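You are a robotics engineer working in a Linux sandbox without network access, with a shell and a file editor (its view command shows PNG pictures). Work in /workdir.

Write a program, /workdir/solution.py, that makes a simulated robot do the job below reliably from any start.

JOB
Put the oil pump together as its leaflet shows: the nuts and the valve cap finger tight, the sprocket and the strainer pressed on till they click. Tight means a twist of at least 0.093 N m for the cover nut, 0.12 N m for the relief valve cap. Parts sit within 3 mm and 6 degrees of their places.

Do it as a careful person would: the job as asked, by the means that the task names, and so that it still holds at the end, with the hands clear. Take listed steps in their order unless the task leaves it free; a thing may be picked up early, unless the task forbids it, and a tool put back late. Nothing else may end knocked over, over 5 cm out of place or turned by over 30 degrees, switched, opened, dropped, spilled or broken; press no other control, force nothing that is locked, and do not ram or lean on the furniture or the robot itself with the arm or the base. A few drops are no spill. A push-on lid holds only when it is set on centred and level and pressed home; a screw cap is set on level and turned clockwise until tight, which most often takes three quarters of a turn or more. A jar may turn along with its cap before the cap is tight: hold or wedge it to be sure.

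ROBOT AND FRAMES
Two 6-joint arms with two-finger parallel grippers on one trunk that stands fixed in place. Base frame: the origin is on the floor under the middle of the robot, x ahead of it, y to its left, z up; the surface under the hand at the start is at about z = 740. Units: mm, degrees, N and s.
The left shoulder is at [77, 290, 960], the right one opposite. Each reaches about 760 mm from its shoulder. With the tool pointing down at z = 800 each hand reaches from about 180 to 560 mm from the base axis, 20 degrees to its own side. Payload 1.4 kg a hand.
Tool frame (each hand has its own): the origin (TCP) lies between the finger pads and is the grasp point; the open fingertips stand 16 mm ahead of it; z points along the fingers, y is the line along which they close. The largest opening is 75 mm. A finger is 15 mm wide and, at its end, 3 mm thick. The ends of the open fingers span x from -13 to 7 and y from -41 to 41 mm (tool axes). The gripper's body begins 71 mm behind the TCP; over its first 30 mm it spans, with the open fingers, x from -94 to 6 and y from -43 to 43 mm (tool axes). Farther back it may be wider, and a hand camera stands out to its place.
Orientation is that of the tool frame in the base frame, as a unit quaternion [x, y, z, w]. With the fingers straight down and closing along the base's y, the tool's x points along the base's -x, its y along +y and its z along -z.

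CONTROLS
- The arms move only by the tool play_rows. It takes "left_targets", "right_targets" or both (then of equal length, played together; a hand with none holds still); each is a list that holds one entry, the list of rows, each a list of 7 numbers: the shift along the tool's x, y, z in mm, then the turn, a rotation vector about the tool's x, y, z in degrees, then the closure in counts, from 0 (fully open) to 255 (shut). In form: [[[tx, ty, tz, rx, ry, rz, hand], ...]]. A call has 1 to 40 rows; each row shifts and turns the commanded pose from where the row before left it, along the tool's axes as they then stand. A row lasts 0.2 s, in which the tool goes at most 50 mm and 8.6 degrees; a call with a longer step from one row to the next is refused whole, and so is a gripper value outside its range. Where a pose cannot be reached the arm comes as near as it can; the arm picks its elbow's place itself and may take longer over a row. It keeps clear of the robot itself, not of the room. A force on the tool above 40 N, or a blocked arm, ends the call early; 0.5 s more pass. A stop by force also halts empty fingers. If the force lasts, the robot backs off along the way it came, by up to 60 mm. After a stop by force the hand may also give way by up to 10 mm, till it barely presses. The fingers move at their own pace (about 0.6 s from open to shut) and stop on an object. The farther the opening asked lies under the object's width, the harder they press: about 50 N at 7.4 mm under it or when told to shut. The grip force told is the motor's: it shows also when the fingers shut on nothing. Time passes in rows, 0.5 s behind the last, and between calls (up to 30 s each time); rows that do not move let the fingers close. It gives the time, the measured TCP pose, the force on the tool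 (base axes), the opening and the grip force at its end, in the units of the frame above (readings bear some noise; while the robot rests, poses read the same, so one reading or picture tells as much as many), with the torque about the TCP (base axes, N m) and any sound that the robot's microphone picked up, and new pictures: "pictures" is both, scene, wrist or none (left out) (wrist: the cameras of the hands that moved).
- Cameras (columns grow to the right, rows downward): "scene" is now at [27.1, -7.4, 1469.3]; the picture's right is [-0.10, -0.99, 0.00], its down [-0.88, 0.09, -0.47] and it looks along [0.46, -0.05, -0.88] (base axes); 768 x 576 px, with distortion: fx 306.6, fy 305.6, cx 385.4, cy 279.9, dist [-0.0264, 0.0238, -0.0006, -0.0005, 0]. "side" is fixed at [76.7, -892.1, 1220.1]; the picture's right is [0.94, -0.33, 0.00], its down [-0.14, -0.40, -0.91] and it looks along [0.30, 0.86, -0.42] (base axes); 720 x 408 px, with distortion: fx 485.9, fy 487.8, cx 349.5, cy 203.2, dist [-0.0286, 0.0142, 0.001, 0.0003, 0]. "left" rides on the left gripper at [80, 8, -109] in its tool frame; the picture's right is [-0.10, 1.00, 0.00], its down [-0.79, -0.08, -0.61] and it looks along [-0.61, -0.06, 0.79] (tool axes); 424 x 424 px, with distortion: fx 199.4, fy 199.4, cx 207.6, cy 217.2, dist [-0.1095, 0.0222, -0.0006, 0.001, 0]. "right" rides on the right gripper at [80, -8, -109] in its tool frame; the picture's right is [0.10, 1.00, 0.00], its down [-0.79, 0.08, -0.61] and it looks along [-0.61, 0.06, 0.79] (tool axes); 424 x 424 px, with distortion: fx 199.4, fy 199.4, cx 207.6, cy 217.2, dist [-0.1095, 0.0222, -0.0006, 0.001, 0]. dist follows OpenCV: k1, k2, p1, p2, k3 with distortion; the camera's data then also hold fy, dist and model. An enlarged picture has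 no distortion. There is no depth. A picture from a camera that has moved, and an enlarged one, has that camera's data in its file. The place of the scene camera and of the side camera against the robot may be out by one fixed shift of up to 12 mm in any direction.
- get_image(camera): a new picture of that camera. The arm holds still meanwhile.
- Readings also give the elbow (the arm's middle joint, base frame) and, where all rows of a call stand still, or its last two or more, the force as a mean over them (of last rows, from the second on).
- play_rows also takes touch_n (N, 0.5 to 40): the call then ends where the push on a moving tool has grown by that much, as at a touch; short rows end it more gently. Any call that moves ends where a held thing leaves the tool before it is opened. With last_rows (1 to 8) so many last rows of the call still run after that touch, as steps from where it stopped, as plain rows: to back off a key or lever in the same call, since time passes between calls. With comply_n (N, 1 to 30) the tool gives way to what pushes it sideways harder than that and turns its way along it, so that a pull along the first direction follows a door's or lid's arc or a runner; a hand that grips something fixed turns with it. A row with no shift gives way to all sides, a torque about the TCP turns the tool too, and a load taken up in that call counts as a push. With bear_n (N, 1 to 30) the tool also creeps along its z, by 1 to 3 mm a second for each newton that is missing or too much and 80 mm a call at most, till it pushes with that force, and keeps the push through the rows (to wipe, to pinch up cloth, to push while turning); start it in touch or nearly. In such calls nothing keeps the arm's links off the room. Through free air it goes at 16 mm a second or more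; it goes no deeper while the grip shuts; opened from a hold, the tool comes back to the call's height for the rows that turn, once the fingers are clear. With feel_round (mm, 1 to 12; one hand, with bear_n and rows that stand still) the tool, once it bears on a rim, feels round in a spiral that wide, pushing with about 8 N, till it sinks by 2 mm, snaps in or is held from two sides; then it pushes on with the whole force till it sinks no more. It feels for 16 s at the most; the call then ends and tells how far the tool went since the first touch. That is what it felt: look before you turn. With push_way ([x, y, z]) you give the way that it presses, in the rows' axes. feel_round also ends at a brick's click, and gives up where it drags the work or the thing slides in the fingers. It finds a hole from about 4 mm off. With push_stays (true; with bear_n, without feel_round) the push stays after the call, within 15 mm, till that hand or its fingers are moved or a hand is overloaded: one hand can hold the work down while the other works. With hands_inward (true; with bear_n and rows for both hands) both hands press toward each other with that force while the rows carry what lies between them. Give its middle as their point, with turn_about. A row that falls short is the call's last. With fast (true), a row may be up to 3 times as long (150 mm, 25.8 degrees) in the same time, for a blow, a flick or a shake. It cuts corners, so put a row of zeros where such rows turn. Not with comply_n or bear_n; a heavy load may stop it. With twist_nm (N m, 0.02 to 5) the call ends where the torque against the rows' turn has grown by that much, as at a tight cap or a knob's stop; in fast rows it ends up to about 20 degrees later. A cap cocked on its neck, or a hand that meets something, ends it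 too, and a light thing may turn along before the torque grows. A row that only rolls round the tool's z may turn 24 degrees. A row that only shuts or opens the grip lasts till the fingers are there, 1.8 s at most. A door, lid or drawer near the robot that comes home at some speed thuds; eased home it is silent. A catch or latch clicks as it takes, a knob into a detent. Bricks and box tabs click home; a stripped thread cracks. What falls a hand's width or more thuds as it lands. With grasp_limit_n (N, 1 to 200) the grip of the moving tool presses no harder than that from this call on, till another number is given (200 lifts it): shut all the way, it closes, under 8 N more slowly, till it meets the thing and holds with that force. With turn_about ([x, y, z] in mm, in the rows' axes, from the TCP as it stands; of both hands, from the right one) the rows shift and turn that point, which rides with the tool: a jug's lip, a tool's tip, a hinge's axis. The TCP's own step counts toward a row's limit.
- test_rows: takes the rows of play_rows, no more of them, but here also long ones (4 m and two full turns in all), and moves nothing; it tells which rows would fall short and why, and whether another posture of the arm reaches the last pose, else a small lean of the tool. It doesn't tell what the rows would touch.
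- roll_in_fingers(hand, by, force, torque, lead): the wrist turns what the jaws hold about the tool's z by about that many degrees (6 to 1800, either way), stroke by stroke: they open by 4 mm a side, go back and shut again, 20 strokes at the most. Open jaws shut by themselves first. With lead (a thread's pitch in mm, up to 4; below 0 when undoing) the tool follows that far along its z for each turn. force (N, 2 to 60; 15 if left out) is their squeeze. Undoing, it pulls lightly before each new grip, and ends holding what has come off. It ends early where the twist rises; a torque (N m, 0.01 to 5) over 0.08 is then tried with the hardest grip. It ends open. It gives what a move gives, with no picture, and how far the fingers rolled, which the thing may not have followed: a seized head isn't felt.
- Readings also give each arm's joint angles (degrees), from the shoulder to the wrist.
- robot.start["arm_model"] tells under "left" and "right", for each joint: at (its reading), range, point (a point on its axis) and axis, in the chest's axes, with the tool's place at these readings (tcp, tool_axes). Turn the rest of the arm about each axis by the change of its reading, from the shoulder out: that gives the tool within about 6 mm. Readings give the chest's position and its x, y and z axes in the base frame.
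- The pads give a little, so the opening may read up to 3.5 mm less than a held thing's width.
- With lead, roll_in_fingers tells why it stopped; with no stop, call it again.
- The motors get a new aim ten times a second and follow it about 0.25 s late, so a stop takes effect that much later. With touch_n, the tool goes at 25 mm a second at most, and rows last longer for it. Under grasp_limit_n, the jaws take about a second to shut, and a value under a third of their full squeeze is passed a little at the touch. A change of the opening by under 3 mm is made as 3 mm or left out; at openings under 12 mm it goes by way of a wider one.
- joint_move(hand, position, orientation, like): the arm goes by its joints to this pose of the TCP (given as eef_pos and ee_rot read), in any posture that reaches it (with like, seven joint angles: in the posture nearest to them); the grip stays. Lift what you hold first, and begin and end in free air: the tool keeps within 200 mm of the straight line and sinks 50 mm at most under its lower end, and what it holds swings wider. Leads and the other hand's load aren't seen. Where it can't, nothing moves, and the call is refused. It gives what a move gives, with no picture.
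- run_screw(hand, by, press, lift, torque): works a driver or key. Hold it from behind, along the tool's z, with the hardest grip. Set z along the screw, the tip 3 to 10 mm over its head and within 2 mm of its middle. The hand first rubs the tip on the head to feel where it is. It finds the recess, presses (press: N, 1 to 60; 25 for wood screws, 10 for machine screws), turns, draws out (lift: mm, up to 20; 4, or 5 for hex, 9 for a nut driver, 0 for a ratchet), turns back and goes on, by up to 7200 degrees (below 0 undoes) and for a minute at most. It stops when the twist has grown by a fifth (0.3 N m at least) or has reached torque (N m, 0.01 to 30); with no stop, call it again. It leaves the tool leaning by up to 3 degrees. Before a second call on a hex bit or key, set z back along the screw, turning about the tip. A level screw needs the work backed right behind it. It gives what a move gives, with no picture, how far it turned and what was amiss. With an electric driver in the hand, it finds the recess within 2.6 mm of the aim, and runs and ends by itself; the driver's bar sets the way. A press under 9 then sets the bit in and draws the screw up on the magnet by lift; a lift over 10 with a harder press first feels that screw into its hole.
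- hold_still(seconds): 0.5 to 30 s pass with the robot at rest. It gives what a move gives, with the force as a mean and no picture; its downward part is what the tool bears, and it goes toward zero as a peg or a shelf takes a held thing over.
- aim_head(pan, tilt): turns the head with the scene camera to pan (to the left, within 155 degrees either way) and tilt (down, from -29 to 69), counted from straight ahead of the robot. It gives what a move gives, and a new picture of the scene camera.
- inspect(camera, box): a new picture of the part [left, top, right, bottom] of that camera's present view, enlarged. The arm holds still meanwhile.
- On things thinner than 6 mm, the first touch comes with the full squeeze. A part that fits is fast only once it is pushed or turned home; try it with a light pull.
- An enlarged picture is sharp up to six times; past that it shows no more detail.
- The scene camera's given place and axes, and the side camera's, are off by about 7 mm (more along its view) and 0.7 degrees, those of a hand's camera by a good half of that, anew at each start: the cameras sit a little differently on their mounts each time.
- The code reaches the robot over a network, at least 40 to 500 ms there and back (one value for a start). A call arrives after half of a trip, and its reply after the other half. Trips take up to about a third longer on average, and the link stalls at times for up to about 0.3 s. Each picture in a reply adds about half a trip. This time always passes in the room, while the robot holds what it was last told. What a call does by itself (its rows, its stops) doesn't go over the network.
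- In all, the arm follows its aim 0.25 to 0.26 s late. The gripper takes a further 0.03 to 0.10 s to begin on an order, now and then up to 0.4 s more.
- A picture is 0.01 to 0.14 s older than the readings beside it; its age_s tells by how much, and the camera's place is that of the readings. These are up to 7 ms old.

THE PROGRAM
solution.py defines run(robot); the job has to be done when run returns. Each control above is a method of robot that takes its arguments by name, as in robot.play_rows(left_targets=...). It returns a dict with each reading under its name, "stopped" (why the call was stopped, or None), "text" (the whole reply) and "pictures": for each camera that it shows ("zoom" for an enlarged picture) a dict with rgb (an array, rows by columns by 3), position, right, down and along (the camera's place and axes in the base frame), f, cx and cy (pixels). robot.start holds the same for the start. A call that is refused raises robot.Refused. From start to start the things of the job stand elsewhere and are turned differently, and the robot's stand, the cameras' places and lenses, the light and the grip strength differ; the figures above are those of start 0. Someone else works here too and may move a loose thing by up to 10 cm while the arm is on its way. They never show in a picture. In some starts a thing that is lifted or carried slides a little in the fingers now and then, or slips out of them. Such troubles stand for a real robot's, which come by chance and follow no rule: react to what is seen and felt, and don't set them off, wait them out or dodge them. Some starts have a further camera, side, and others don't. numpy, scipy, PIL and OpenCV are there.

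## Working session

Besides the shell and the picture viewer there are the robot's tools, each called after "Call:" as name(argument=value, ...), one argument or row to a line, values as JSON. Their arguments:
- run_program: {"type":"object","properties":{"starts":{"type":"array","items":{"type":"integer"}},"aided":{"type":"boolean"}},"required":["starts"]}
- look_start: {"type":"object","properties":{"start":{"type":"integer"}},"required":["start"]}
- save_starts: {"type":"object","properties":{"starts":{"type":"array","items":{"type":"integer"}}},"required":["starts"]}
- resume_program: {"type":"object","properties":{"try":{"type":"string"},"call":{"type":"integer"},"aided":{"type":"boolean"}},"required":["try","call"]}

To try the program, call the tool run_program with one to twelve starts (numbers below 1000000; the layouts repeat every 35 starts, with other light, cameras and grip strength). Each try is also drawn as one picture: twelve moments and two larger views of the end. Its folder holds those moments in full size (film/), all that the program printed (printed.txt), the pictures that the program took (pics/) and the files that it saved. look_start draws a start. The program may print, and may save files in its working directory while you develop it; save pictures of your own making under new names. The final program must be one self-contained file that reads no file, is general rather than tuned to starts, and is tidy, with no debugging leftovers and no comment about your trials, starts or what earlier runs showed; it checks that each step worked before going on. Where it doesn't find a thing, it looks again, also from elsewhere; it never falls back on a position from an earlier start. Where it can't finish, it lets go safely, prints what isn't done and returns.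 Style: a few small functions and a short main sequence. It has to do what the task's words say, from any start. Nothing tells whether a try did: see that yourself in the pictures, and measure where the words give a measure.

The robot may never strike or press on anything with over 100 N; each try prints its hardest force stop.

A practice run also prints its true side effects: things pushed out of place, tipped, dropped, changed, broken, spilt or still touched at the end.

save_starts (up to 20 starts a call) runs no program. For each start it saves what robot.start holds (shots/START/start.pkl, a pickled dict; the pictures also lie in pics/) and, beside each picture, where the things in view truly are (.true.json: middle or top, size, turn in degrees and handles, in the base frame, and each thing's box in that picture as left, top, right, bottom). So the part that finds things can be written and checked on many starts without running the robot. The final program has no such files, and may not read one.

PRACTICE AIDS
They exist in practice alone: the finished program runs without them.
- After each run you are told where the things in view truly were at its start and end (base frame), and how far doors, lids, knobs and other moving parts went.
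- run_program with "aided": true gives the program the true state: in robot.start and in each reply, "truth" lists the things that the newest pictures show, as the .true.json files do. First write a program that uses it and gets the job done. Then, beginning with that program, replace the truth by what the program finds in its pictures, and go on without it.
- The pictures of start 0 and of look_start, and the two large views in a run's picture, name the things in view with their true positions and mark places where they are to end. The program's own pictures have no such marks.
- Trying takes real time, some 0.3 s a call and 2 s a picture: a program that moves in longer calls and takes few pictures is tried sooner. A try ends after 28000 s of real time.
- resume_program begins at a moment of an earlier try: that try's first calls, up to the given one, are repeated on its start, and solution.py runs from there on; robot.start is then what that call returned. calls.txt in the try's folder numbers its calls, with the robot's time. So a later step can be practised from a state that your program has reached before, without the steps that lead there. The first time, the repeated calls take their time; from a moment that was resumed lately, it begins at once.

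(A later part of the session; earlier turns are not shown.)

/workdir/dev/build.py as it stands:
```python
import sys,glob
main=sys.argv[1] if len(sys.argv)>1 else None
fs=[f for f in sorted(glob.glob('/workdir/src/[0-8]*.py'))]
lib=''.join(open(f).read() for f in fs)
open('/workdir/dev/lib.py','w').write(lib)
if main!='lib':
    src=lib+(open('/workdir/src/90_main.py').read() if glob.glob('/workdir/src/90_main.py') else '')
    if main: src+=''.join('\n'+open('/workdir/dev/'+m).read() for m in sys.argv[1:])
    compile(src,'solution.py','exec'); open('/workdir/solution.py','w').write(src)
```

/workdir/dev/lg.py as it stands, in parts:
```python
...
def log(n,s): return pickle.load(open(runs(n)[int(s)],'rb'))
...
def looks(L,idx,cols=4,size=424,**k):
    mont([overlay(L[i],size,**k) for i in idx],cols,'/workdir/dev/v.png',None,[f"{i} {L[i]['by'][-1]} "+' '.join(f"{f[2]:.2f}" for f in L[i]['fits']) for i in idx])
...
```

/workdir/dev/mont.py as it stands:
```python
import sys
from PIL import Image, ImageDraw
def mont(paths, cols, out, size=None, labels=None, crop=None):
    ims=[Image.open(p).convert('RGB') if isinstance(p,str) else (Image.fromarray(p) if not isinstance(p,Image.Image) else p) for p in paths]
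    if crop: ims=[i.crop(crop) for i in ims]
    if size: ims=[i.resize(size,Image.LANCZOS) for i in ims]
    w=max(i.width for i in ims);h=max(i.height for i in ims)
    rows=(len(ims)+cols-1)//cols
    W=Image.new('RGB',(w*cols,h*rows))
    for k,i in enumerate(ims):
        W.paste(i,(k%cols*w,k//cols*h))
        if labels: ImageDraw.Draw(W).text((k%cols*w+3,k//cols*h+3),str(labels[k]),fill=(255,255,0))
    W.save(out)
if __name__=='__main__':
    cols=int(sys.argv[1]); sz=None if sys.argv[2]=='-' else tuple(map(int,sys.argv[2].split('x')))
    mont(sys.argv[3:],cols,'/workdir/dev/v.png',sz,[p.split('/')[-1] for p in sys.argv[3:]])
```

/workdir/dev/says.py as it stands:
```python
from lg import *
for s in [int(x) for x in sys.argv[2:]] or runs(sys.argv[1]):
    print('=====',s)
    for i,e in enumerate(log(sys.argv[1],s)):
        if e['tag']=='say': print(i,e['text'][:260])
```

```bash
cd /workdir/dev; python3 says.py 16 19 30 | grep -v " cal " | cut -c1-200
```

```text
===== 19
43 >> drive gear t 56.5
44 plan drive gear left final=True cost 2.3 lean 16>16 q [-8. 56. 58. 52.  1.  1.] [-39.  47.  70.  48.   3.   5.] 0.0s
47 plan drive gear left final=True cost 2.4 lean 16>16 q [-8. 57. 57. 52.  1.  1.] [-39.  47.  70.  48.   2.   0.] 0.0s
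72   bear 5 ['feel_round']: at [-9.9  1.9 25.4] tilt 2.6 yaw -100 F [-0.1, 0.1, 5.3] Mz 0.01 w 11.2  {'the left tool went since the first touch': [-0.8, 0.0, 0.0]}
92   inserted: at [-14.2   0.8  14.6] tilt 0.7 yaw -99 F [1.7, -0.7, 5.5] Mz 0.01 w 11.2  
93   release: at [-14.2   0.8  14.6] tilt 0.7 yaw -99 F [1.7, -0.7, 5.5] Mz 0.01 w 11.2  
99   seen 0.68 high -0.4 [-15.9   0.   15.8   0.    0.2 -99.3]
100 >> idler gear t 182.9
101 plan idler gear left final=True cost 1.9 lean 16>16 q [ 17.  31. 116.  23.  12.  44.] [-41.  55.  62.  49.   6.  15.] 0.0s
104 plan idler gear left final=True cost 1.9 lean 16>16 q [ 17.  31. 116.  22.  12.  43.] [-41.  55.  62.  49.   6.  15.] 0.0s
126   inserted: at [16.5  0.6 41.7] tilt 0.5 yaw 167 F [0.1, 0.0, -1.6] Mz 0.04 w 38.8  
127   release: at [16.5  0.6 41.7] tilt 0.5 yaw 167 F [0.1, 0.0, -1.6] Mz 0.04 w 38.8  
133   seen 0.64 high -0.2 [ 16.   -0.1  26.1  -0.3   0.6 166.4]
134 >> cover t 221.5
135 plan cover left final=True cost 2.1 lean 16>16 q [ -4.  21. 132.  15.  10.  31.] [-39.  48.  71.  46.   3.   5.] 0.0s
138 plan cover left final=True cost 2.1 lean 16>16 q [ -4.  20. 132.  15.  10.  31.] [-39.  48.  71.  46.   3.   5.] 0.0s
165   inserted: at [ 1.6 -0.6 52.6] tilt 0.5 yaw 0 F [0.3, 1.7, 5.4] Mz -0.1 w 27.2  
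166   release: at [ 1.6 -0.6 52.6] tilt 0.5 yaw 0 F [0.3, 1.7, 5.4] Mz -0.1 w 27.2  
172   seen 0.79 high 0.6 [ 0.3 -0.6 52.6 -0.5  0.4  0.1]
173 >> nut t 268.0
174 plan nut left final=True cost 1.9 lean 16>16 q [-62.  37. 108.  21.   7.  19.] [-34.  50.  67.  52.  -8. -34.] 0.0s
177 plan nut left final=True cost 6.3 lean 37>37 q [-54.  33. 121.   5.  32.  52.] [-39.  37.  95.  20. -22. -34.] 0.0s
198   inserted: at [-46.7  30.1  68.2] tilt 0.4 yaw 90 F [-1.2, 1.5, 4.0] Mz 0.02 w 12.0  
200   bear 6 ['twist_nm']: at [-44.9  30.   67.8] tilt 1.4 yaw 21 F [1.0, 1.8, 6.2] Mz 0.0 w 12.0  
201   release: at [-44.9  30.   67.8] tilt 1.4 yaw 21 F [1.0, 1.8, 6.2] Mz 0.0 w 12.0  
207   seen 0.84 high 8.1 [-46.4  30.8  67.9  -0.2   0.   21.5]
215   stroke 91 of 91: at [-45.7  31.4  67.8] tilt 0.6 yaw -70 F [0.8, -0.7, 0.2] Mz 0.02 w 12.0  
221   stroke 120 of 120: at [-46.   30.1  67.3] tilt 0.8 yaw -130 F [-1.4, 1.0, 0.7] Mz 0.01 w 12.0  
225   seen 0.79 high 7.5 [-46.5  30.5  67.3  -0.5  -0.4 -10.1]
230   stroke 119 of 120: at [-44.5  31.1  66.9] tilt 0.7 yaw -130 F [-0.6, 0.6, 0.7] Mz 0.0 w 12.0  
236   stroke 120 of 121: at [-44.9  31.1  66.9] tilt 0.9 yaw -130 F [0.9, -0.2, -0.6] Mz 0.03 w 12.0  
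240   seen 0.81 high 6.2 [-46.2  30.2  66.   -0.3  -0.4  -9.9]
245   stroke 120 of 120: at [-46.   31.9  65.9] tilt 0.6 yaw -130 F [3.5, -2.0, -0.7] Mz 0.06 w 12.0  
251   stroke 120 of 120: at [-45.2  30.9  65.8] tilt 0.5 yaw -130 F [-0.4, 0.8, 0.7] Mz 0.01 w 12.0  
255   seen 0.82 high 5.5 [-46.3  30.3  65.3  -0.2  -0.3  -9. ]
260   stroke 120 of 121: at [-45.2  31.1  65.3] tilt 0.6 yaw -129 F [3.2, -1.4, 1.0] Mz 0.04 w 12.0  
266   stroke 120 of 121: at [-45.2  31.3  64.9] tilt 0.7 yaw -130 F [-1.1, -0.3, 0.2] Mz 0.02 w 12.0  
270   seen 0.81 high 4.8 [-46.5  30.3  64.6  -0.3  -0.3 -10.4]
275   stroke 119 of 120: at [-45.5  31.9  63.9] tilt 0.8 yaw -129 F [-4.5, 1.5, 0.7] Mz 0.01 w 12.0  
281   stroke 120 of 121: at [-45.2  31.2  64.8] tilt 0.8 yaw -129 F [4.0, -3.0, 0.4] Mz 0.07 w 12.0  
285   seen 0.81 high 3.7 [-46.1  30.2  63.5  -0.3  -0.4  -9.2]
290   stroke 120 of 121: at [-46.2  30.8  63. ] tilt 1.0 yaw -130 F [-1.2, 0.9, -0.1] Mz -0.04 w 12.0  
296   stroke 120 of 120: at [-45.7  30.6  63.1] tilt 0.7 yaw -130 F [-0.8, 0.5, -0.1] Mz 0.01 w 12.2  
300   seen 0.81 high 3.1 [-46.4  30.3  62.9  -0.2  -0.4  -9.7]
305   stroke 120 of 120: at [-44.3  30.3  62.9] tilt 0.5 yaw -130 F [5.3, -2.9, 1.5] Mz -0.09 w 12.0  
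311   stroke 120 of 120: at [-45.4  31.2  62.5] tilt 0.4 yaw -130 F [-2.5, 1.1, -0.7] Mz 0.05 w 12.0  
315   seen 0.79 high 2.0 [-46.   30.2  61.8  -0.2  -0.4 -10.3]
320   stroke 119 of 120: at [-45.6  31.3  61.2] tilt 0.7 yaw -130 F [-1.4, 0.7, -0.5] Mz 0.05 w 12.0  
326   stroke 120 of 120: at [-44.8  30.1  61.8] tilt 0.9 yaw -130 F [-3.0, 1.1, -0.7] Mz -0.02 w 12.0  
330   seen 0.79 high 1.5 [-46.5  30.2  61.3  -0.2  -0.4  -9.9]
335   stroke 120 of 120: at [-45.2  31.4  60.8] tilt 0.7 yaw -130 F [-0.3, 0.5, -0.3] Mz 0.01 w 12.0  
341   stroke 95 of 121: at [-46.5  31.4  61.1] tilt 0.4 yaw -104 F [1.2, 0.4, 0.6] Mz -0.05 w 12.2 stopped in row 14 (left hand): the torque grew by the amount asked; the commanded pose is now the mea
345   seen 0.80 high 1.0 [-46.4  30.1  60.8  -0.1  -0.1  15.6]
350   stroke 4 of 26: at [-46.6  30.4  61. ] tilt 0.5 yaw 12 F [3.6, -2.2, 1.7] Mz -0.14 w 12.2 stopped in row 3 (left hand): the torque grew by the amount asked; the commanded pose is now the measure
354   seen 0.83 high 1.2 [-46.6  30.1  61.   -0.1  -0.2  11.5]
===== 30
43 >> drive gear t 48.4
44 plan drive gear left final=True cost 5.1 lean 31>31 q [-1. 59. 56. 36. -4. -2.] [-47.  42.  82.  26.  -0.   3.] 0.0s
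47 plan drive gear left final=True cost 5.8 lean 31>31 q [-1. 61. 53. 38. -4. -2.] [-47.  42.  82.  26.  -0.   3.] 0.0s
73   inserted: at [-17.8  -1.7  15.7] tilt 0.8 yaw 31 F [-1.3, 1.1, 5.4] Mz 0.0 w 11.3  
74   release: at [-17.8  -1.7  15.7] tilt 0.8 yaw 31 F [-1.3, 1.1, 5.4] Mz 0.0 w 11.3  
80   seen 0.61 high 0.0 [-16.4  -0.   16.2  -0.1   0.2  30.7]
81 >> idler gear t 128.9
82 plan idler gear left final=True cost 2.4 lean 16>16 q [-12.  61.  60.  45.   2.  16.] [-44.  57.  58.  59.  12.  59.] 0.0s
85 plan idler gear left final=True cost 2.4 lean 16>16 q [-12.  62.  59.  46.   2.  16.] [-44.  57.  57.  59.  12.  59.] 0.0s
107   inserted: at [14.8  0.4 40.3] tilt 0.6 yaw 82 F [3.9, -3.0, 1.2] Mz 0.03 w 38.6  
108   release: at [14.8  0.4 40.3] tilt 0.6 yaw 82 F [3.9, -3.0, 1.2] Mz 0.03 w 38.6  
114   seen 0.73 high 0.1 [16.1  0.1 26.4  0.1 -0.2 81.4]
115 >> cover t 161.5
116 plan cover left final=True cost 4.4 lean 16>16 q [-41.  26. 130.  25. -18.  92.] [ -38.   56.   62.   59.   13. -108.] 0.0s
119 plan cover left final=True cost 4.4 lean 16>16 q [-40.  26. 131.  24. -18.  92.] [ -38.   56.   62.   60.   13. -108.] 0.0s
147   inserted: at [-0.8 -0.1 51.7] tilt 0.6 yaw 0 F [1.1, 0.4, 4.3] Mz -0.01 w 27.1  
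148   release: at [-0.8 -0.1 51.7] tilt 0.6 yaw 0 F [1.1, 0.4, 4.3] Mz -0.01 w 27.1  
154   seen 0.81 high 0.4 [-0.6  0.2 52.4  0.   0.2 -0. ]
155 >> nut t 207.4
156 plan nut right final=True cost 1.0 lean 8>8 q [-15.  36. 110.  26.  -4. -12.] [ 28.  40.  84.  49.  -7. -37.] 0.1s
160 plan nut right final=True cost 1.0 lean 8>8 q [-17.  36. 110.  27.   0.  16.] [ 28.  41.  84.  49.  -7. -37.] 0.1s
181   inserted: at [-46.3 -30.2  67.7] tilt 0.2 yaw 40 F [0.7, 0.1, 5.0] Mz 0.01 w 12.0  
183   bear 6 ['twist_nm']: at [-45.6 -29.8  66.8] tilt 0.5 yaw -109 F [-0.6, -0.9, 6.8] Mz 0.03 w 12.0  
184   release: at [-45.6 -29.8  66.8] tilt 0.5 yaw -109 F [-0.6, -0.9, 6.8] Mz 0.03 w 12.0  
190   seen 0.79 high 7.8 [ -46.   -30.2   67.6   -0.1    0.1 -109.4]
198   stroke 160 of 161: at [-46.8 -29.9  66.8] tilt 0.1 yaw 91 F [-2.4, -0.8, 0.6] Mz 0.06 w 12.0  
204   stroke 180 of 181: at [-46.1 -29.3  67.1] tilt 0.3 yaw 30 F [1.2, 0.4, -0.1] Mz -0.01 w 12.0  
208   seen 0.83 high 7.6 [ -45.2  -29.9   67.4   -0.2   -0.1 -149. ]
213   stroke 181 of 181: at [-47.2 -29.9  66.9] tilt 0.3 yaw 30 F [0.8, 0.9, -0.4] Mz 0.01 w 12.0  
219   stroke 179 of 180: at [-48.2 -30.3  67.1] tilt 0.5 yaw 31 F [0.8, 0.3, -0.5] Mz 0.0 w 12.0  
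223   seen 0.84 high 5.5 [ -45.7  -30.2   65.3   -0.1   -0.1 -148.7]
228   stroke 181 of 181: at [-46.9 -29.9  65. ] tilt 0.3 yaw 31 F [2.0, 0.1, 0.8] Mz 0.03 w 12.0  
234   stroke 180 of 181: at [-46.8 -29.9  64.8] tilt 0.2 yaw 31 F [1.8, 0.2, 0.4] Mz 0.03 w 12.0  
238   seen 0.84 high 4.5 [ -45.5  -30.2   64.3   -0.1   -0.1 -149.1]
243   stroke 180 of 181: at [-46.4 -29.4  64.3] tilt 0.4 yaw 31 F [-0.7, -0.1, 0.8] Mz -0.01 w 12.0  
249   stroke 180 of 180: at [-47.4 -30.1  63.6] tilt 0.4 yaw 31 F [-2.2, -0.4, 1.2] Mz 0.04 w 12.0  
253   seen 0.83 high 3.5 [ -45.4  -30.1   63.3   -0.2   -0.  -149. ]
258   stroke 180 of 181: at [-46.7 -30.1  62.9] tilt 0.3 yaw 31 F [1.6, -0.1, 0.3] Mz 0.0 w 12.0  
264   stroke 180 of 181: at [-46.2 -29.8  63.1] tilt 0.4 yaw 31 F [2.3, 1.2, 1.6] Mz 0.05 w 12.0  
268   seen 0.83 high 2.3 [ -45.4  -29.9   62.1   -0.2   -0.1 -149.1]
273   stroke 180 of 181: at [-46.6 -30.3  61.9] tilt 0.4 yaw 31 F [1.0, -1.0, -0.6] Mz 0.03 w 12.0  
279   stroke 65 of 181: at [-46.8 -31.7  62.2] tilt 0.4 yaw 146 F [-0.8, 1.1, 0.6] Mz -0.05 w 12.0 stopped in row 9 (right hand): the torque grew by the amount asked; the commanded pose is now the mea
283   seen 0.79 high 0.7 [-45.9 -30.   60.5   0.1  -0.  -33.6]
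288   stroke 3 of 56: at [-45.2 -29.6  60.4] tilt 0.3 yaw -37 F [-0.5, 0.0, -0.1] Mz -0.1 w 12.0 stopped in row 3 (right hand): the torque grew by the amount asked; the commanded pose is now the measu
292   seen 0.74 high 0.8 [-45.8 -29.9  60.6  -0.    0.2 -96.6]
295   over: at [-45.6 -29.5  60.4] tilt 0.2 yaw -98 F [-3.3, -1.0, -0.9] Mz 0.24 w 12.0  
297   over: at [-46.5 -30.2  60.6] tilt 0.3 yaw -102 F [0.9, -0.6, 0.7] Mz 0.25 w 12.0  
299   over: at [-46.4 -30.2  60.7] tilt 0.5 yaw -105 F [0.6, -1.8, 1.0] Mz 0.3 w 12.0  
301   over: at [-46.7 -30.5  60.7] tilt 0.6 yaw -109 F [0.8, 0.2, 1.2] Mz 0.35 w 12.0  
303   over: at [-46.8 -30.2  60.3] tilt 0.5 yaw -113 F [-2.7, -1.4, 0.6] Mz 0.46 w 12.2  
```

```bash
cd /workdir/dev; python3 says.py 16 28 13 8 | grep -v "^[0-9]* plan.*XX" | awk '!/ plan / || !(seen[$3]++%2==0)' | cut -c1-175
```

```text
===== 28
23 left cal [0.3 0.7 1.1 0.4 0.9 0.7 0.3 0.9] off [-0.5  0.6  0.2 -2.7 -0.4 -3.7] mag 1.0051 mount [-0.1  0.5 -0.7]
42 right cal [2.1 0.5 0.8 1.1 1.  0.2 0.5 0.8] off [-1.  -0.1  0.3 -0.2 -1.4  0.7] mag 1.0029 mount [ 3.9  2.4 -1.4]
43 >> strainer t 55.0
47 plan strainer right final=True cost 4.7 lean 31>31 q [-12.  47.  80.  22.   5.   6.] [39. 48. 66. 34.  1.  0.] 0.0s
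69   inserted: at [-94.5   1.4  40.6] tilt 0.6 yaw 40 F [0.0, -0.6, -0.7] Mz -0.02 w 46.6  
71   bear 8 ['rest']: at [-95.    1.6  32.5] tilt 0.9 yaw 40 F [1.2, -0.4, 7.2] Mz 0.04 w 46.6  
73   bear 14 ['rest']: at [-95.    3.2  31.7] tilt 1.2 yaw 39 F [-2.4, -2.1, 10.2] Mz 0.04 w 46.6  
75   bear 20 ['rest']: at [-95.5   3.9  30.8] tilt 1.7 yaw 39 F [-4.1, -3.2, 15.1] Mz 0.03 w 46.6  
77   bear 25 ['rest']: at [-96.    5.   28.9] tilt 2.2 yaw 39 F [-9.2, -7.0, 21.7] Mz -0.16 w 46.6  {'heard': 'snap'}
79   bear 30 ['rest']: at [-96.    5.6  27.8] tilt 2.5 yaw 39 F [-12.4, -8.7, 27.4] Mz -0.21 w 46.6  
80   release: at [-96.    5.6  27.8] tilt 2.5 yaw 39 F [-12.4, -8.7, 27.4] Mz -0.21 w 46.6  
86   seen 0.52 high 4.5 [-91.3  -0.9  32.5  -1.3  -0.1  38.1]
87 >> plunger t 55.0
91 plan plunger right final=True cost 4.7 lean 31>31 q [12. 61. 64. 24.  2.  1.] [ 19.  30. 105.  16.  -6. -12.] 0.0s
113   inserted: at [94.2 -0.4 62.3] tilt 0.5 yaw -11 F [-0.1, 0.6, -0.2] Mz 0.01 w 14.2  
114   release: at [94.2 -0.4 62.3] tilt 0.5 yaw -11 F [-0.1, 0.6, -0.2] Mz 0.01 w 14.2  
118 >> spring t 55.0
122 plan spring right final=True cost 3.1 lean 24>24 q [ 7. 60. 63. 33.  2.  2.] [21. 34. 95. 27.  0. -3.] 0.0s
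144   inserted: at [92.7  1.6 60. ] tilt 0.5 yaw 100 F [0.1, -1.1, 2.3] Mz 0.03 w 13.0  
145   release: at [92.7  1.6 60. ] tilt 0.5 yaw 100 F [0.1, -1.1, 2.3] Mz 0.03 w 13.0  
151 TROUBLE the spring is not seen in its place
155 >> valve cap t 55.0
159 plan valve cap right final=True cost 1.4 lean 8>8 q [ -0.  18. 137.  16.   0.  -8.] [ 22.  48.  68.  57.  -4. -36.] 0.1s
180   inserted: at [93.7 -0.6 70.4] tilt 0.2 yaw -90 F [0.4, -0.2, 4.8] Mz 0.04 w 23.9  
182   bear 6 ['twist_nm']: at [93.8  0.  69.4] tilt 0.7 yaw -179 F [-1.2, 0.3, 7.3] Mz 0.03 w 23.9  
183   release: at [93.8  0.  69.4] tilt 0.7 yaw -179 F [-1.2, 0.3, 7.3] Mz 0.03 w 23.9  
189   seen 0.72 high 4.3 [  94.2    0.1   69.9    0.3    0.  -179.3]
197   stroke 160 of 161: at [93.2 -1.6 69.2] tilt 0.5 yaw 21 F [-1.0, -0.1, 0.6] Mz 0.03 w 23.9  
203   stroke 180 of 181: at [94.1 -0.8 68.8] tilt 0.6 yaw -159 F [-0.1, -0.5, 0.3] Mz 0.03 w 23.8  
207   seen 0.78 high 3.6 [93.7  0.1 69.2  0.2 -0.4 21.6]
212   stroke 181 of 182: at [94.5 -1.1 68.3] tilt 0.7 yaw -159 F [0.5, 0.3, -0.7] Mz 0.03 w 23.9  
218   stroke 180 of 181: at [94.4 -0.9 68.5] tilt 0.6 yaw -159 F [0.2, 0.3, 1.1] Mz -0.01 w 23.8  
222   seen 0.79 high 2.0 [93.7  0.  67.6  0.1 -0.3 21.3]
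227   stroke 181 of 181: at [93.8 -1.  66.9] tilt 0.7 yaw -160 F [0.2, -1.0, -0.8] Mz 0.08 w 23.8  
232 TROUBLE the fingers missed the valve cap
===== 13
23 left cal [0.8 0.3 0.9 1.4 0.9 0.7 1.6 1.3] off [-0.8  0.1  1.6 -0.1 -3.6 -1.8] mag 0.9940 mount [ 5.1 -2.6 -3.7]
42 right cal [0.4 0.8 1.2 0.5 0.3 0.4 0.6 0.6] off [ 0.7  0.5  1.7 -0.3  1.   2. ] mag 0.9903 mount [-8.5  3.4  3.9]
43 >> plunger t 67.0
47 plan plunger right final=True cost 3.9 lean 24>24 q [-15.  10. 150.  17. -25. -86.] [51. 54. 59. 41. -3. -4.] 0.0s
55 TROUBLE the fingers missed the plunger
59 >> spring t 67.0
64 plan spring left final=True cost 3.1 lean 24>24 q [-19.  60.  64.  31.   2.  -1.] [-23.  23. 113.  24.  18.  36.] 0.0s
86   inserted: at [92.4 -3.3 60.1] tilt 0.7 yaw -90 F [0.6, -0.2, 0.8] Mz 0.0 w 13.0  
87   release: at [92.4 -3.3 60.1] tilt 0.7 yaw -90 F [0.6, -0.2, 0.8] Mz 0.0 w 13.0  
93 TROUBLE the spring is not seen in its place
97 >> valve cap t 196.2
101 plan valve cap left final=True cost 3.6 lean 24>24 q [-21.  65.  54.  38.  12.  20.] [-29.  22. 111.  28. -12. -40.] 0.0s
122   inserted: at [93.1 -0.8 70.9] tilt 0.2 yaw -30 F [0.5, 0.7, -0.6] Mz 0.0 w 24.0  
124   bear 6 ['twist_nm']: at [92.4 -0.8 69.1] tilt 0.6 yaw -169 F [-1.8, 1.0, 6.2] Mz 0.01 w 24.0  
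125   release: at [92.4 -0.8 69.1] tilt 0.6 yaw -169 F [-1.8, 1.0, 6.2] Mz 0.01 w 24.0  
131   seen 0.70 high 4.2 [  94.2   -0.2   69.8   -0.    -0.  -171. ]
139   stroke 168 of 169: at [93.7  0.  69.3] tilt 0.5 yaw 21 F [0.4, -1.1, 2.2] Mz 0.06 w 24.0  
145   stroke 180 of 181: at [92.6 -0.5 68.8] tilt 0.8 yaw 21 F [2.3, -0.7, 1.4] Mz 0.04 w 24.0  
149   seen 0.72 high 3.1 [  94.     0.1   68.7    0.2   -0.4 -158.9]
154   stroke 180 of 181: at [92.6 -1.  68.3] tilt 0.9 yaw 21 F [1.8, -0.2, 1.9] Mz 0.05 w 24.0  
160   stroke 180 of 181: at [93.6 -0.3 68.3] tilt 0.7 yaw 21 F [0.5, -2.0, 0.5] Mz 0.06 w 24.0  
164   seen 0.70 high 1.5 [  93.6   -0.1   67.1    0.5   -0.3 -158.7]
169   stroke 181 of 181: at [92.9 -0.7 66.3] tilt 1.0 yaw 21 F [2.2, -0.2, 0.3] Mz 0.04 w 24.0  
175   stroke 49 of 180: at [93.  -1.  67.2] tilt 0.6 yaw 151 F [1.1, -0.4, 0.2] Mz -0.16 w 24.0 stopped in row 7 (left hand): the torque grew by the amount asked; the commande
179   seen 0.71 high 1.2 [ 93.8   0.2  66.8   0.3  -0.2 -28.1]
184   stroke 6 of 12: at [94.1  0.5 66.5] tilt 0.6 yaw -34 F [-0.1, 2.3, -0.1] Mz -0.13 w 23.8 stopped in row 3 (left hand): the torque grew by the amount asked; the commanded
188   seen 0.68 high 0.5 [  94.1    0.1   66.1    0.1   -0.4 -149.5]
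191   over: at [94.4  0.2 65.9] tilt 0.1 yaw -151 F [-2.9, 1.5, 0.5] Mz 0.18 w 23.8  
193   over: at [94.6 -0.2 66. ] tilt 0.1 yaw -156 F [-0.1, 0.2, 0.9] Mz 0.05 w 23.5  
195   over: at [94.2 -0.2 66.1] tilt 0.1 yaw -161 F [1.4, -0.4, -0.2] Mz -0.06 w 23.0  
197   over: at [93.5  0.  65.7] tilt 0.0 yaw -165 F [-0.7, 0.4, 1.2] Mz -0.19 w 22.2  
199   over: at [92.7 -0.4 66. ] tilt 0.2 yaw -169 F [0.1, 0.6, 0.6] Mz -0.1 w 21.0  
203 >> strainer t 377.5
204 TROUBLE no way was found to bring the strainer to its place
===== 8
23 left cal [1.8 0.1 0.5 0.7 0.7 1.3 0.9 0.7] off [-0.2  0.1  1.2 -0.7  0.7  1. ] mag 1.0001 mount [-5.6 -1.2  1.8]
41 TROUBLE the right hand's camera could not be calibrated
```

```bash
cd /workdir/dev; python3 says.py 16 32 0 29 | grep -v " cal \|release" | awk '!/ plan / || !(seen[$3]++%2==0)' | cut -c1-165
```

```text
===== 32
43 >> drive gear t 49.3
47 plan drive gear left final=True cost 1.4 lean 0>0 q [-48.  26. 110.  41.   0.  76.] [-38.  46.  72.  59.   0.  95.] 0.1s
69   bear 5 ['feel_round']: at [-15.9   2.8  15.6] tilt 3.4 yaw 25 F [-0.4, -0.1, 6.1] Mz 0.05 w 11.0  {'the left tool went since the first touch': [-1.2, 0.1, 0.1]}
73   inserted: at [-17.    3.3  15.7] tilt 3.6 yaw 26 F [-0.2, 0.3, 5.8] Mz -0.03 w 11.0  
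80   seen 0.56 high -0.0 [-15.9  -0.5  16.2  -0.2   0.1  25.6]
81 >> idler gear t 145.8
85 plan idler gear left final=True cost 2.1 lean 16>16 q [-17.  60.  61.  41.  -6. -23.] [-35.  51.  69.  49.  14.  55.] 0.0s
106   inserted: at [16.4  0.5 42.8] tilt 0.4 yaw -93 F [0.5, -0.9, -1.2] Mz 0.01 w 38.7  
113   seen 0.68 high -0.3 [ 15.9   0.   26.    0.2  -0.4 -93.6]
114 >> cover t 181.8
118 plan cover left final=True cost 1.6 lean 0>0 q [ 11.  19. 135.  23.  -0. -64.] [-27.  49.  70.  59.   0. -89.] 0.0s
146   inserted: at [ 1.5  0.9 52.1] tilt 0.9 yaw 0 F [-0.2, -0.5, 3.4] Mz -0.01 w 26.6  
153   seen 0.79 high 0.4 [ 0.7  0.2 52.4  0.4  0.2 -0. ]
154 >> sprocket t 228.2
158 plan sprocket left final=True cost 1.2 lean 0>0 q [ 26.  33. 115.  30.  -0. -44.] [-38.  45.  69.  63.   0.  95.] 0.1s
180   inserted: at [-16.1   0.9  88.3] tilt 0.5 yaw -60 F [0.6, -0.1, -0.4] Mz -0.02 w 23.1  
182   bear 8 ['rest']: at [-16.1   1.4  84.1] tilt 0.4 yaw -60 F [1.3, -1.5, 6.0] Mz 0.01 w 23.1  
184   bear 14 ['rest']: at [-16.5   1.8  82.5] tilt 0.4 yaw -60 F [-3.2, 0.1, 10.6] Mz -0.02 w 23.1  
186   bear 20 ['rest']: at [-16.4   2.3  80.5] tilt 0.9 yaw -60 F [-2.9, 0.3, 15.5] Mz -0.02 w 23.1  {'heard': 'snap'}
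188   bear 25 ['rest']: at [-16.2   3.1  79.2] tilt 2.2 yaw -60 F [-5.4, 1.3, 21.8] Mz -0.02 w 23.1  
190   bear 30 ['rest']: at [-16.2   3.6  78.1] tilt 2.5 yaw -60 F [-7.0, 0.8, 26.6] Mz 0.01 w 23.1  
197   seen 0.71 high 1.3 [-16.    0.1  83.3  -0.1  -0.4 -60.2]
198 >> strainer t 277.8
203 plan strainer right final=False cost 15.3 lean 0>0 q [-25.  36. 106.  37.  -0.  -1.] [ 17.  29. 118.  32.  -0.  61.] 0.2s
227 plan strainer left final=True cost 6.7 lean 37>38 q [-60.  52.  82.   7.  -6. -10.] [-44.  41.  92.  47. -38.  84.] 0.0s
250   bear 5 ['feel_round']: at [-95.7   4.2  48.4] tilt 5.1 yaw 140 F [0.7, -1.9, 6.2] Mz 0.0 w 47.3  {'the left tool went since the first touch': [0.5, -0.3, -0.1]
267   inserted: at [-93.    2.7  49.7] tilt 1.5 yaw 144 F [-0.9, 0.2, 3.6] Mz -0.01 w 47.3  
269   bear 8 ['rest']: at [-94.6   4.7  49.1] tilt 2.9 yaw 143 F [-3.3, -0.5, 6.5] Mz -0.01 w 47.3  
271   bear 14 ['rest']: at [-97.4   7.9  47.9] tilt 5.7 yaw 142 F [-5.4, 0.0, 9.9] Mz 0.03 w 47.3  
273   bear 20 ['rest']: at [-97.4  11.7  46.8] tilt 7.3 yaw 142 F [-9.1, 3.1, 17.7] Mz -0.53 w 47.3  
275   bear 25 ['rest']: at [-97.5  11.5  46.5] tilt 8.0 yaw 143 F [-12.0, 5.8, 23.9] Mz -0.94 w 47.3  
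277   bear 30 ['rest']: at [-98.2  12.4  47.3] tilt 9.3 yaw 143 F [-15.8, 6.5, 27.4] Mz -1.15 w 47.3  
284 TROUBLE the strainer is not seen in its place
===== 0
43 >> drive gear t 54.1
47 plan drive gear left final=True cost 4.8 lean 31>31 q [ -7.  54.  65.  28.  -4. -11.] [-40.  41.  83.  22.  -1.  -8.] 0.0s
73   inserted: at [-14.6  -0.9  15.1] tilt 0.5 yaw 121 F [-0.6, 0.5, 4.7] Mz 0.04 w 11.2  
80   seen 0.72 high 0.1 [-15.7   0.2  16.3  -0.1  -0.  120.8]
81 >> cover t 149.6
85 plan cover left final=True cost 3.5 lean 16>16 q [-17.  25. 133.  24.  17. -74.] [-49.  56.  60.  56. -14. 103.] 0.0s
113   inserted: at [ 0.7  0.7 51.6] tilt 1.6 yaw 0 F [-1.3, -0.8, 6.4] Mz -0.22 w 26.8  
120   seen 0.83 high -0.2 [ 0.5 -0.5 51.8  0.  -0.   0.1]
121 >> nut t 207.7
126 plan nut right final=True cost 3.8 lean 24>24 q [ 18.  20. 137.  26.  22.  96.] [ 23.  54.  61.  49. -18. -39.] 0.0s
147   inserted: at [47.1  3.2 68.8] tilt 1.0 yaw -20 F [0.6, -0.2, 2.8] Mz 0.03 w 12.0  
149   bear 6 ['twist_nm']: at [57.   8.1 60.2] tilt 3.5 yaw -130 F [-1.6, -2.3, 4.8] Mz 0.03 w 12.0  
156 TROUBLE the nut is not seen in its place
160 >> sprocket t 216.6
165 plan sprocket left final=True cost 3.0 lean 16>16 q [-23.  33. 122.  29. -13.  63.] [-49.  54.  57.  61. -14. 103.] 0.0s
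188   inserted: at [-15.6  -0.4  87.9] tilt 0.3 yaw 150 F [-0.4, 0.6, -1.3] Mz 0.01 w 22.9  
190   bear 8 ['rest']: at [-15.1   1.1  84.1] tilt 0.9 yaw 150 F [-1.2, 0.1, 5.4] Mz -0.02 w 22.9  
192   bear 14 ['rest']: at [-14.    1.9  82.8] tilt 2.8 yaw 150 F [-3.8, 0.1, 9.8] Mz -0.02 w 22.9  
194   bear 20 ['rest']: at [-13.4   2.2  80.8] tilt 4.5 yaw 151 F [-6.9, 2.1, 14.2] Mz 0.01 w 22.9  
196   bear 25 ['rest']: at [-12.8   2.7  79.1] tilt 6.5 yaw 151 F [-10.6, 4.2, 20.6] Mz 0.05 w 22.9  
198   bear 30 ['rest']: at [-12.6   3.7  76.4] tilt 9.4 yaw 152 F [-14.0, 6.5, 26.0] Mz 0.01 w 22.9  {'heard': 'snap'}
205   seen 0.72 high 2.3 [-15.5  -0.1  84.3   0.5   0.2 151.2]
===== 29
43 >> drive gear t 45.3
47 plan drive gear left final=True cost 4.8 lean 31>31 q [ 1. 53. 67. 35.  5.  5.] [-35.  42.  83.  30.   4.   3.] 0.0s
72   inserted: at [-15.2   1.6  15.7] tilt 0.5 yaw -90 F [-1.7, 0.5, 5.0] Mz 0.01 w 11.0  
79   seen 0.73 high 0.3 [-16.2  -0.1  16.5  -0.5   0.  -90. ]
80 >> idler gear t 119.4
84 plan idler gear left final=True cost 3.3 lean 24>24 q [ 10.  31. 117.  23.  21.  50.] [-37.  57.  59.  48.  12.  23.] 0.0s
107   inserted: at [18.3 -0.6 41.3] tilt 0.4 yaw 67 F [0.1, -0.3, -0.2] Mz 0.0 w 38.8  
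114   seen 0.68 high 0.1 [16.   0.2 26.4  0.1  0.  67.1]
115 >> cover t 152.9
119 plan cover left final=True cost 3.3 lean 24>24 q [ -8.  25. 126.  26.  24.  65.] [-35.  49.  70.  45.  10.  18.] 0.0s
147   inserted: at [-0.   1.3 52.1] tilt 0.7 yaw 0 F [-0.7, 0.5, 4.8] Mz 0.0 w 26.8  
154   seen 0.71 high -0.1 [-0.4  0.7 51.9  0.1 -0.1 -0. ]
155 >> sprocket t 193.8
159 plan sprocket left final=True cost 3.1 lean 24>24 q [ 19.  37. 109.  21.  17.  36.] [-36.  47.  67.  48.   1.  -1.] 0.0s
181   inserted: at [-15.4   0.5  86.9] tilt 0.2 yaw 20 F [0.1, -0.9, -0.7] Mz -0.03 w 23.0  
183   bear 8 ['rest']: at [-14.5  -0.   84.8] tilt 0.7 yaw 20 F [2.4, -1.8, 5.6] Mz -0.01 w 23.0  
185   bear 14 ['rest']: at [-13.5   0.9  84.8] tilt 1.8 yaw 20 F [-1.8, 1.7, 12.1] Mz 0.01 w 23.0  
187   bear 20 ['rest']: at [-12.8   1.4  84.4] tilt 2.9 yaw 20 F [-5.3, 3.7, 16.4] Mz -0.02 w 23.0  
189   bear 25 ['rest']: at [-12.5   1.6  84.2] tilt 3.8 yaw 20 F [-7.9, 5.7, 21.0] Mz 0.02 w 23.0  
191   bear 30 ['rest']: at [-11.9   2.8  80.2] tilt 4.9 yaw 20 F [-10.3, 8.1, 26.8] Mz 0.08 w 23.0  {'heard': 'snap'}
198   seen 0.80 high 1.9 [-16.2  -0.2  83.9  -0.1  -0.   17.9]
199 >> strainer t 239.7
204 TROUBLE the strainer is not where it was
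```

```bash
cd /workdir/dev; export OPENBLAS_NUM_THREADS=1; python3 build.py lib; python3 lg.py t 16 13 44 57 | cut -c1-170;  python3 lg.py t 16 0 134 150 | cut -c1-170; python3 lg.py t 16 19 55 73 | cut -c1-170; python3 lg.py t 16 8 24 42 | grep LOOK | cut -c1-170;  python3 lg.py t 16 32 228 252 | cut -c1-170
cat > pick.py <<'E'
from lg import *
out=[]
for a in sys.argv[2:]:
    s,i=a.split(':');L=log(sys.argv[1],s)
    for j in i.split(','): out.append(L[int(j)])
n=len(out);looks(out,list(range(n)),min(n,5),380,guess=True)
E
```

```text
44 plan plunger right final=True cost 3.8 lean 24>24 q [  3.  10. 149.  19.  22.  87.] [51. 54. 59. 41. -3. -4.] 0.0s
45 r fetch/hover/travel [ 275.7 -319.4  840.2] F [-0.6  0.   0.6] Mz 0.0 w 75.0  
46 LOOK spot [('relief plunger', 0.75, '[ 1.  -1.8  0.8 -0.2 -0.1  5.9]')]
47 plan plunger right final=True cost 3.9 lean 24>24 q [-15.  10. 150.  17. -25. -86.] [51. 54. 59. 41. -3. -4.] 0.0s
48 r fetch/take/open_to [ 275.  -320.3  839.8] F [ 0.5 -0.3 -1.5] Mz -0.02 w 26.0  
49 r take/hover/travel [ 234.3 -313.3  829.9] F [ 1.1 -0.7 -0.4] Mz -0.03 w 26.0  
50 LOOK spot [('relief plunger', 0.74, '[-0.6  0.3  0.9 -0.1  0.  -2.2]')]
51 r descend/slide/slide [ 234.2 -313.4  829.9] err [-41.2   8.   50.2] F [-0.4 -0.3  0.3] Mz 0.01 w 26.0  
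52 r descend/slide/slide [ 234.2 -313.4  829.9] err [-41.2   8.   60.2] F [ 0.3 -0.3  1. ] Mz -0.05 w 26.0  
53 r descend/slide/slide [ 234.2 -313.4  829.9] err [-41.2   8.   68.2] F [ 1.1  1.1 -0.3] Mz 0.02 w 26.0  
54 r take/grip/open_to [ 234.7 -312.8  829.8] F [ 0.5 -0.5  0.6] Mz -0.03 w 0.0  
55 TROUBLE the fingers missed the plunger
56 r ease [ 234.5 -312.9  829.7] F [-0.2  0.1 -0.1] Mz 0.03 w 0.0  
134 r sink/slide/slide [ 300.  -248.3  779. ] err [-2.6 -0.8 -3.2] F [ 0.3  0.2 -1.3] Mz -0.02 w 12.0  
135 LOOK regard [('cover nut', 0.78, '[ 0.9 -3.6 -2.4 -0.4  0.4  0.5]')]
136 r fetch/hover/travel [525.4 -69.5 839.8] F [-0.8 -0.3  0.3] Mz 0.0 w 12.0  
137 LOOK regard [('cover nut', 0.86, '[ 1.1  3.2 -2.4  0.1  0.1  0.1]')]
138 LOOK sight_body [('oil pump body', 0.56, '[-0.7  1.7  0.9  0.5  0.1  0.4]')]
139 r descend/slide/slide [527.1 -65.7 833.6] err [ 1.5  0.6 -0.4] F [-0.3  1.2 -0.3] Mz -0.01 w 12.0  
140 r descend/slide/slide [524.6 -66.4 826.2] err [-1.  -0.1 -2.7] F [ 0.6  1.2 -0.5] Mz 0.0 w 12.0  
141 LOOK regard [('cover nut', 0.86, '[ 1.2  3.2 -2.5  0.   0.   0. ]')]
142 LOOK sight_body [('oil pump body', 0.55, '[-0.4  1.6  0.9  0.5  0.   0.4]')]
143 r descend/slide/slide [524.8 -66.3 826.3] err [-1.   0.1  0.2] F [-1.6 -1.1 -1. ] Mz -0.02 w 12.0  
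144 r descend/slide/slide [526.7 -66.1 827.7] err [0.9 0.3 3.5] F [-1.7 -0.6 -0.2] Mz 0.02 w 12.0  
145 r descend/slide/slide [527.6 -65.8 824.5] err [1.8 0.5 2.4] F [0.2 0.  0.5] Mz 0.0 w 12.0  
146 r sink/slide/slide [527.7 -65.5 820.1] err [0.1 0.4 5.6] F [ 0.6 -0.2  2.8] Mz 0.03 w 12.0  
147   inserted: at [47.1  3.2 68.8] tilt 1.0 yaw -20 F [0.6, -0.2, 2.8] Mz 0.03 w 12.0  
148 r start_thread/bear/bear [537.5 -65.8 811.4] F [-1.6 -2.3  4.8] Mz 0.03 w 12.0  
149   bear 6 ['twist_nm']: at [57.   8.1 60.2] tilt 3.5 yaw -130 F [-1.6, -2.3, 4.8] Mz 0.03 w 12.0  
55 l sink/slide/slide [556.5 219.9 825.4] err [ -5.5   0.6 -15.8] F [-0.8  0.4 -3. ] Mz -0.02 w 11.2  
56 LOOK regard [('drive gear', 0.64, '[ 1.7 -0.4 -3.1 -0.1  0.  -0.2]')]
57 l fetch/hover/travel [427.2  -3.5 876.4] F [-0.6  0.7 -2.3] Mz 0.0 w 11.2  
58 LOOK regard [('drive gear', 0.59, '[ 0.1 -0.9 -1.7  0.  -0.1 -0. ]')]
59 LOOK sight_body [('oil pump body', 0.7, '[ 0.3 -1.8  0.4 -0.3  0.2 -0. ]')]
60 l descend/slide/slide [433.5 -10.5 865.5] err [ 2.4 -0.1  0.5] F [ 0.9 -0.1 -0.4] Mz -0.03 w 11.2  
61 l descend/slide/slide [430.3  -9.6 857.3] err [-0.8  0.8 -2.8] F [ 1.9 -0.6 -1.8] Mz -0.04 w 11.2  
62 LOOK regard [('drive gear', 0.61, '[ 0.1 -3.3 -4.4  0.4  0.1  0.3]')]
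63 LOOK sight_body [('oil pump body', 0.67, '[-0.2 -1.9  0.4 -0.3  0.1 -0.1]')]
64 l descend/slide/slide [429.1  -9.7 855.5] err [-1.4 -0.5 -2.6] F [-0.1 -0.5 -3. ] Mz 0.02 w 11.2  
65 l descend/slide/slide [429.7  -9.2 855.6] err [-0.9 -0.  -0.5] F [ 0.9 -1.  -2. ] Mz 0.03 w 11.2  
66 l descend/slide/slide [430.3  -9.5 856.7] err [-0.2 -0.4  2.6] F [-0.3 -0.3 -2.6] Mz -0.02 w 11.2  
67 l sink/slide/slide [432.  -10.6 851.6] err [ 1.7 -1.1  4.9] F [ 0.2  0.3 -1.2] Mz 0.01 w 11.2  
68 l sink/slide/slide [432.2 -10.6 841.9] err [0.2 0.1 0.3] F [ 0.6  0.5 -1.4] Mz 0.01 w 11.2  
69 l sink/slide/slide [431.8 -11.1 836. ] err [-0.4 -0.5  4. ] F [-0.8  0.4  2.5] Mz -0.02 w 11.2  
70 l sink/slide/slide [432.2 -10.7 835.9] err [0.3 0.4 9.9] F [-0.5 -1.1  6. ] Mz -0.01 w 11.2  
71 l insert/bear/bear [431.  -11.  835.8] F [-0.1  0.1  5.3] Mz 0.01 w 11.2  {'the left tool went since the first touch': [-0.8, 0.0, 0.0]}
72   bear 5 ['feel_round']: at [-9.9  1.9 25.4] tilt 2.6 yaw -100 F [-0.1, 0.1, 5.3] Mz 0.01 w 11.2  {'the left tool went since the first touch': [-0.8, 0.0, 0.0]}
25 LOOK calibrate [('pads', 0.85, '[ -9.2  12.3 -15.4   0.2   0.5   0.1]')]
26 LOOK calibrate [('oil pump body', 0.31, '[ -9.4   0.  -16.8  -3.2  -0.4  -2.5]')]
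28 LOOK calibrate [('oil pump body', 0.31, '[-10.  -11.5 -24.6  -2.9   1.5  -2. ]')]
30 LOOK calibrate [('oil pump body', 0.24, '[-18.4  23.4  -9.3   1.5   2.1   1.1]')]
32 LOOK calibrate [('oil pump body', 0.35, '[ 6.  -1.3 -9.   0.6  3.4 -1.6]')]
34 LOOK calibrate [('oil pump body', 0.27, '[  5.4   2.2 -22.5  -0.9   1.2  -0.9]')]
36 LOOK calibrate [('oil pump body', 0.53, '[ 20.3  -8.1 -14.2   3.    1.   -4.4]')]
38 LOOK calibrate [('oil pump body', 0.71, '[  1.4   3.4 -23.2  -1.4   1.6   0.2]')]
40 LOOK calibrate [('oil pump body', 0.67, '[10.5 -5.9 -7.   0.1 -0.1 -0.1]')]
228 l fetch/take/open_to [ 352.1 -179.   848.6] F [-0.6  0.8 -0.2] Mz 0.03 w 58.1  
229 l take/hover/travel [ 356.2 -177.7  796.5] F [-0.6 -0.6  0.6] Mz 0.05 w 58.1  
230 LOOK spot [('pickup strainer', 0.42, '[ -4.5  -2.1  -0.3   0.9  -0.9 -14.9]')]
231 l descend/slide/slide [ 358.6 -174.   784.5] err [0.7 0.  1.6] F [-0.8 -0.3  0.4] Mz 0.06 w 58.1  
232 l descend/slide/slide [ 358.5 -174.2  774.4] err [ 0.6 -0.2  1.5] F [-0.4 -0.1 -0.5] Mz 0.02 w 58.1  
233 l descend/slide/slide [ 356.7 -173.7  763.9] err [-1.2  0.4 -1. ] F [-0.4  0.5  1.2] Mz -0.05 w 58.1  
234 l take/grip/open_to [ 357.9 -173.4  764.1] F [ 1.8 -2.8  1.1] Mz 0.01 w 47.5  
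235 l sink/slide/slide [ 352.7 -167.   779.2] err [ -5.2   6.4 -15.1] F [ 0.1 -0.2 -1.7] Mz -0.02 w 47.5  
236 LOOK regard [('pickup strainer', 0.46, '[ 2.7 -4.2  0.6 -0.3  0.1  1.3]')]
237 l fetch/hover/travel [459.7 129.1 873.4] F [-0.4  0.8 -0.4] Mz 0.02 w 47.5  
238 LOOK regard [('pickup strainer', 0.55, '[ 0.7  0.2 -4.2  0.1 -1.8  0.9]')]
239 LOOK sight_body [('oil pump body', 0.53, '[ 0.7  2.2 -1.   0.2 -0.2  0.3]')]
240 l descend/slide/slide [461.7 130.7 870.9] err [-0.2 -1.6  1.7] F [-1.1  0.5  0.6] Mz 0.01 w 47.5  
241 l descend/slide/slide [461.9 133.2 862.4] err [ 0.1  0.9 -1.7] F [-1.1  1.2 -0.8] Mz 0.01 w 47.3  
242 LOOK regard [('pickup strainer', 0.54, '[ 0.2  0.  -4.  -0.7 -0.6  0.3]')]
243 LOOK sight_body [('oil pump body', 0.54, '[-0.   2.1 -1.2  0.4  0.1  0.2]')]
244 l descend/slide/slide [462.8 132.7 861.8] err [1.1 0.9 0.4] F [-1.4  0.7 -1.2] Mz 0.02 w 47.3  
245 l descend/slide/slide [462.3 131.7 859.1] err [ 0.6 -0.1 -0.4] F [ 0.3  1.  -0.5] Mz 0.02 w 47.3  
246 l descend/slide/slide [461.7 131.3 857.5] err [-0.  -0.4  0.1] F [0.6 0.4 0.4] Mz -0.04 w 47.3  
247 l sink/slide/slide [462.1 131.4 854.1] err [0.4 0.  6.6] F [-0.4  0.6  1.8] Mz 0.01 w 47.3  
248 l sink/slide/slide [462.6 131.9 853.1] err [0.4 0.5 9. ] F [-1.5 -0.6  4. ] Mz 0.03 w 47.3  
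249 l insert/bear/bear [462.3 129.8 852.4] F [ 0.7 -1.9  6.2] Mz 0.0 w 47.3  {'the left tool went since the first touch': [0.5, -0.3, -0.1]}
250   bear 5 ['feel_round']: at [-95.7   4.2  48.4] tilt 5.1 yaw 140 F [0.7, -1.9, 6.2] Mz 0.0 w 47.3  {'the left tool went since the first touch': [0.5, -0.3, -0.1]}
251 l mount/insert/ease [462.4 130.2 854.7] F [ 0.  -0.3  0.2] Mz -0.02 w 47.3  
```

```bash
cd /workdir/dev; export OPENBLAS_NUM_THREADS=1; python3 pick.py 16 0:133,135,141,142 19:58,62 8:26,28,34 32:230,236,242,243 28:150 29:203 2>&1 | tail -3 || true; python3 lg.py s 16 0 121 137 | cut -c1-150
```

```text
    C=e['camera'];v=View(dict(rgb=cv2.imdecode(e['jpg'],1),right=C[:3,0],down=C[:3,1],along=C[:3,2],position=C[:3,3],f=e['focal'][0],fy=e['focal'][1],cx=e['centre'][0],cy=e['centre'][1]),C)
      ~^^^^^^^^^^
KeyError: 'camera'
121 >> nut t 207.7
122 plan nut right final=True cost 3.6 lean 24>24 q [  4.  17. 144.  12. -24. -66.] [ 23.  54.  61.  49. -18. -39.] 0.0s
125 LOOK spot [('cover nut', 0.76, '[-2.3  0.2  1.1  0.   0.  30.5]')]
126 plan nut right final=True cost 3.8 lean 24>24 q [ 18.  20. 137.  26.  22.  96.] [ 23.  54.  61.  49. -18. -39.] 0.0s
129 LOOK spot [('cover nut', 0.75, '[ 0.3 -0.4  0.  -0.2  0.   0.1]')]
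135 LOOK regard [('cover nut', 0.78, '[ 0.9 -3.6 -2.4 -0.4  0.4  0.5]')]
```

```bash
cd /workdir/dev; export OPENBLAS_NUM_THREADS=1; python3 pick.py 16 0:129,135,141,142 19:58,62 8:26,28,34 32:230,236,242,243 28:150 29:203 2>&1 | tail -3;  python3 lg.py t 16 0 127 135 | cut -c1-150
```

```text
127 r fetch/take/open_to [ 305.8 -247.1  833.4] F [ 0.1 -0.4  0.5] Mz 0.01 w 23.1  
128 r take/hover/travel [ 302.2 -247.   783.1] F [-0.3 -0.9  0.8] Mz 0.02 w 23.1  
129 LOOK spot [('cover nut', 0.75, '[ 0.3 -0.4  0.  -0.2  0.   0.1]')]
130 r descend/slide/slide [ 305.1 -245.5  772.6] err [2.1 1.7 1.5] F [ 0.7 -0.6 -0.7] Mz 0.01 w 23.1  
131 r descend/slide/slide [ 303.3 -247.4  761.8] err [ 0.3 -0.2  0.8] F [0.1 0.3 1.9] Mz -0.03 w 23.1  
132 r descend/slide/slide [ 301.9 -247.2  752.5] err [-1.1  0.  -0.5] F [ 0.1 -0.5 -0.3] Mz 0.01 w 23.1  
133 r take/grip/open_to [ 302.6 -247.5  752.1] F [-0.3  0.   0.7] Mz 0.03 w 12.0  
134 r sink/slide/slide [ 300.  -248.3  779. ] err [-2.6 -0.8 -3.2] F [ 0.3  0.2 -1.3] Mz -0.02 w 12.0  
```

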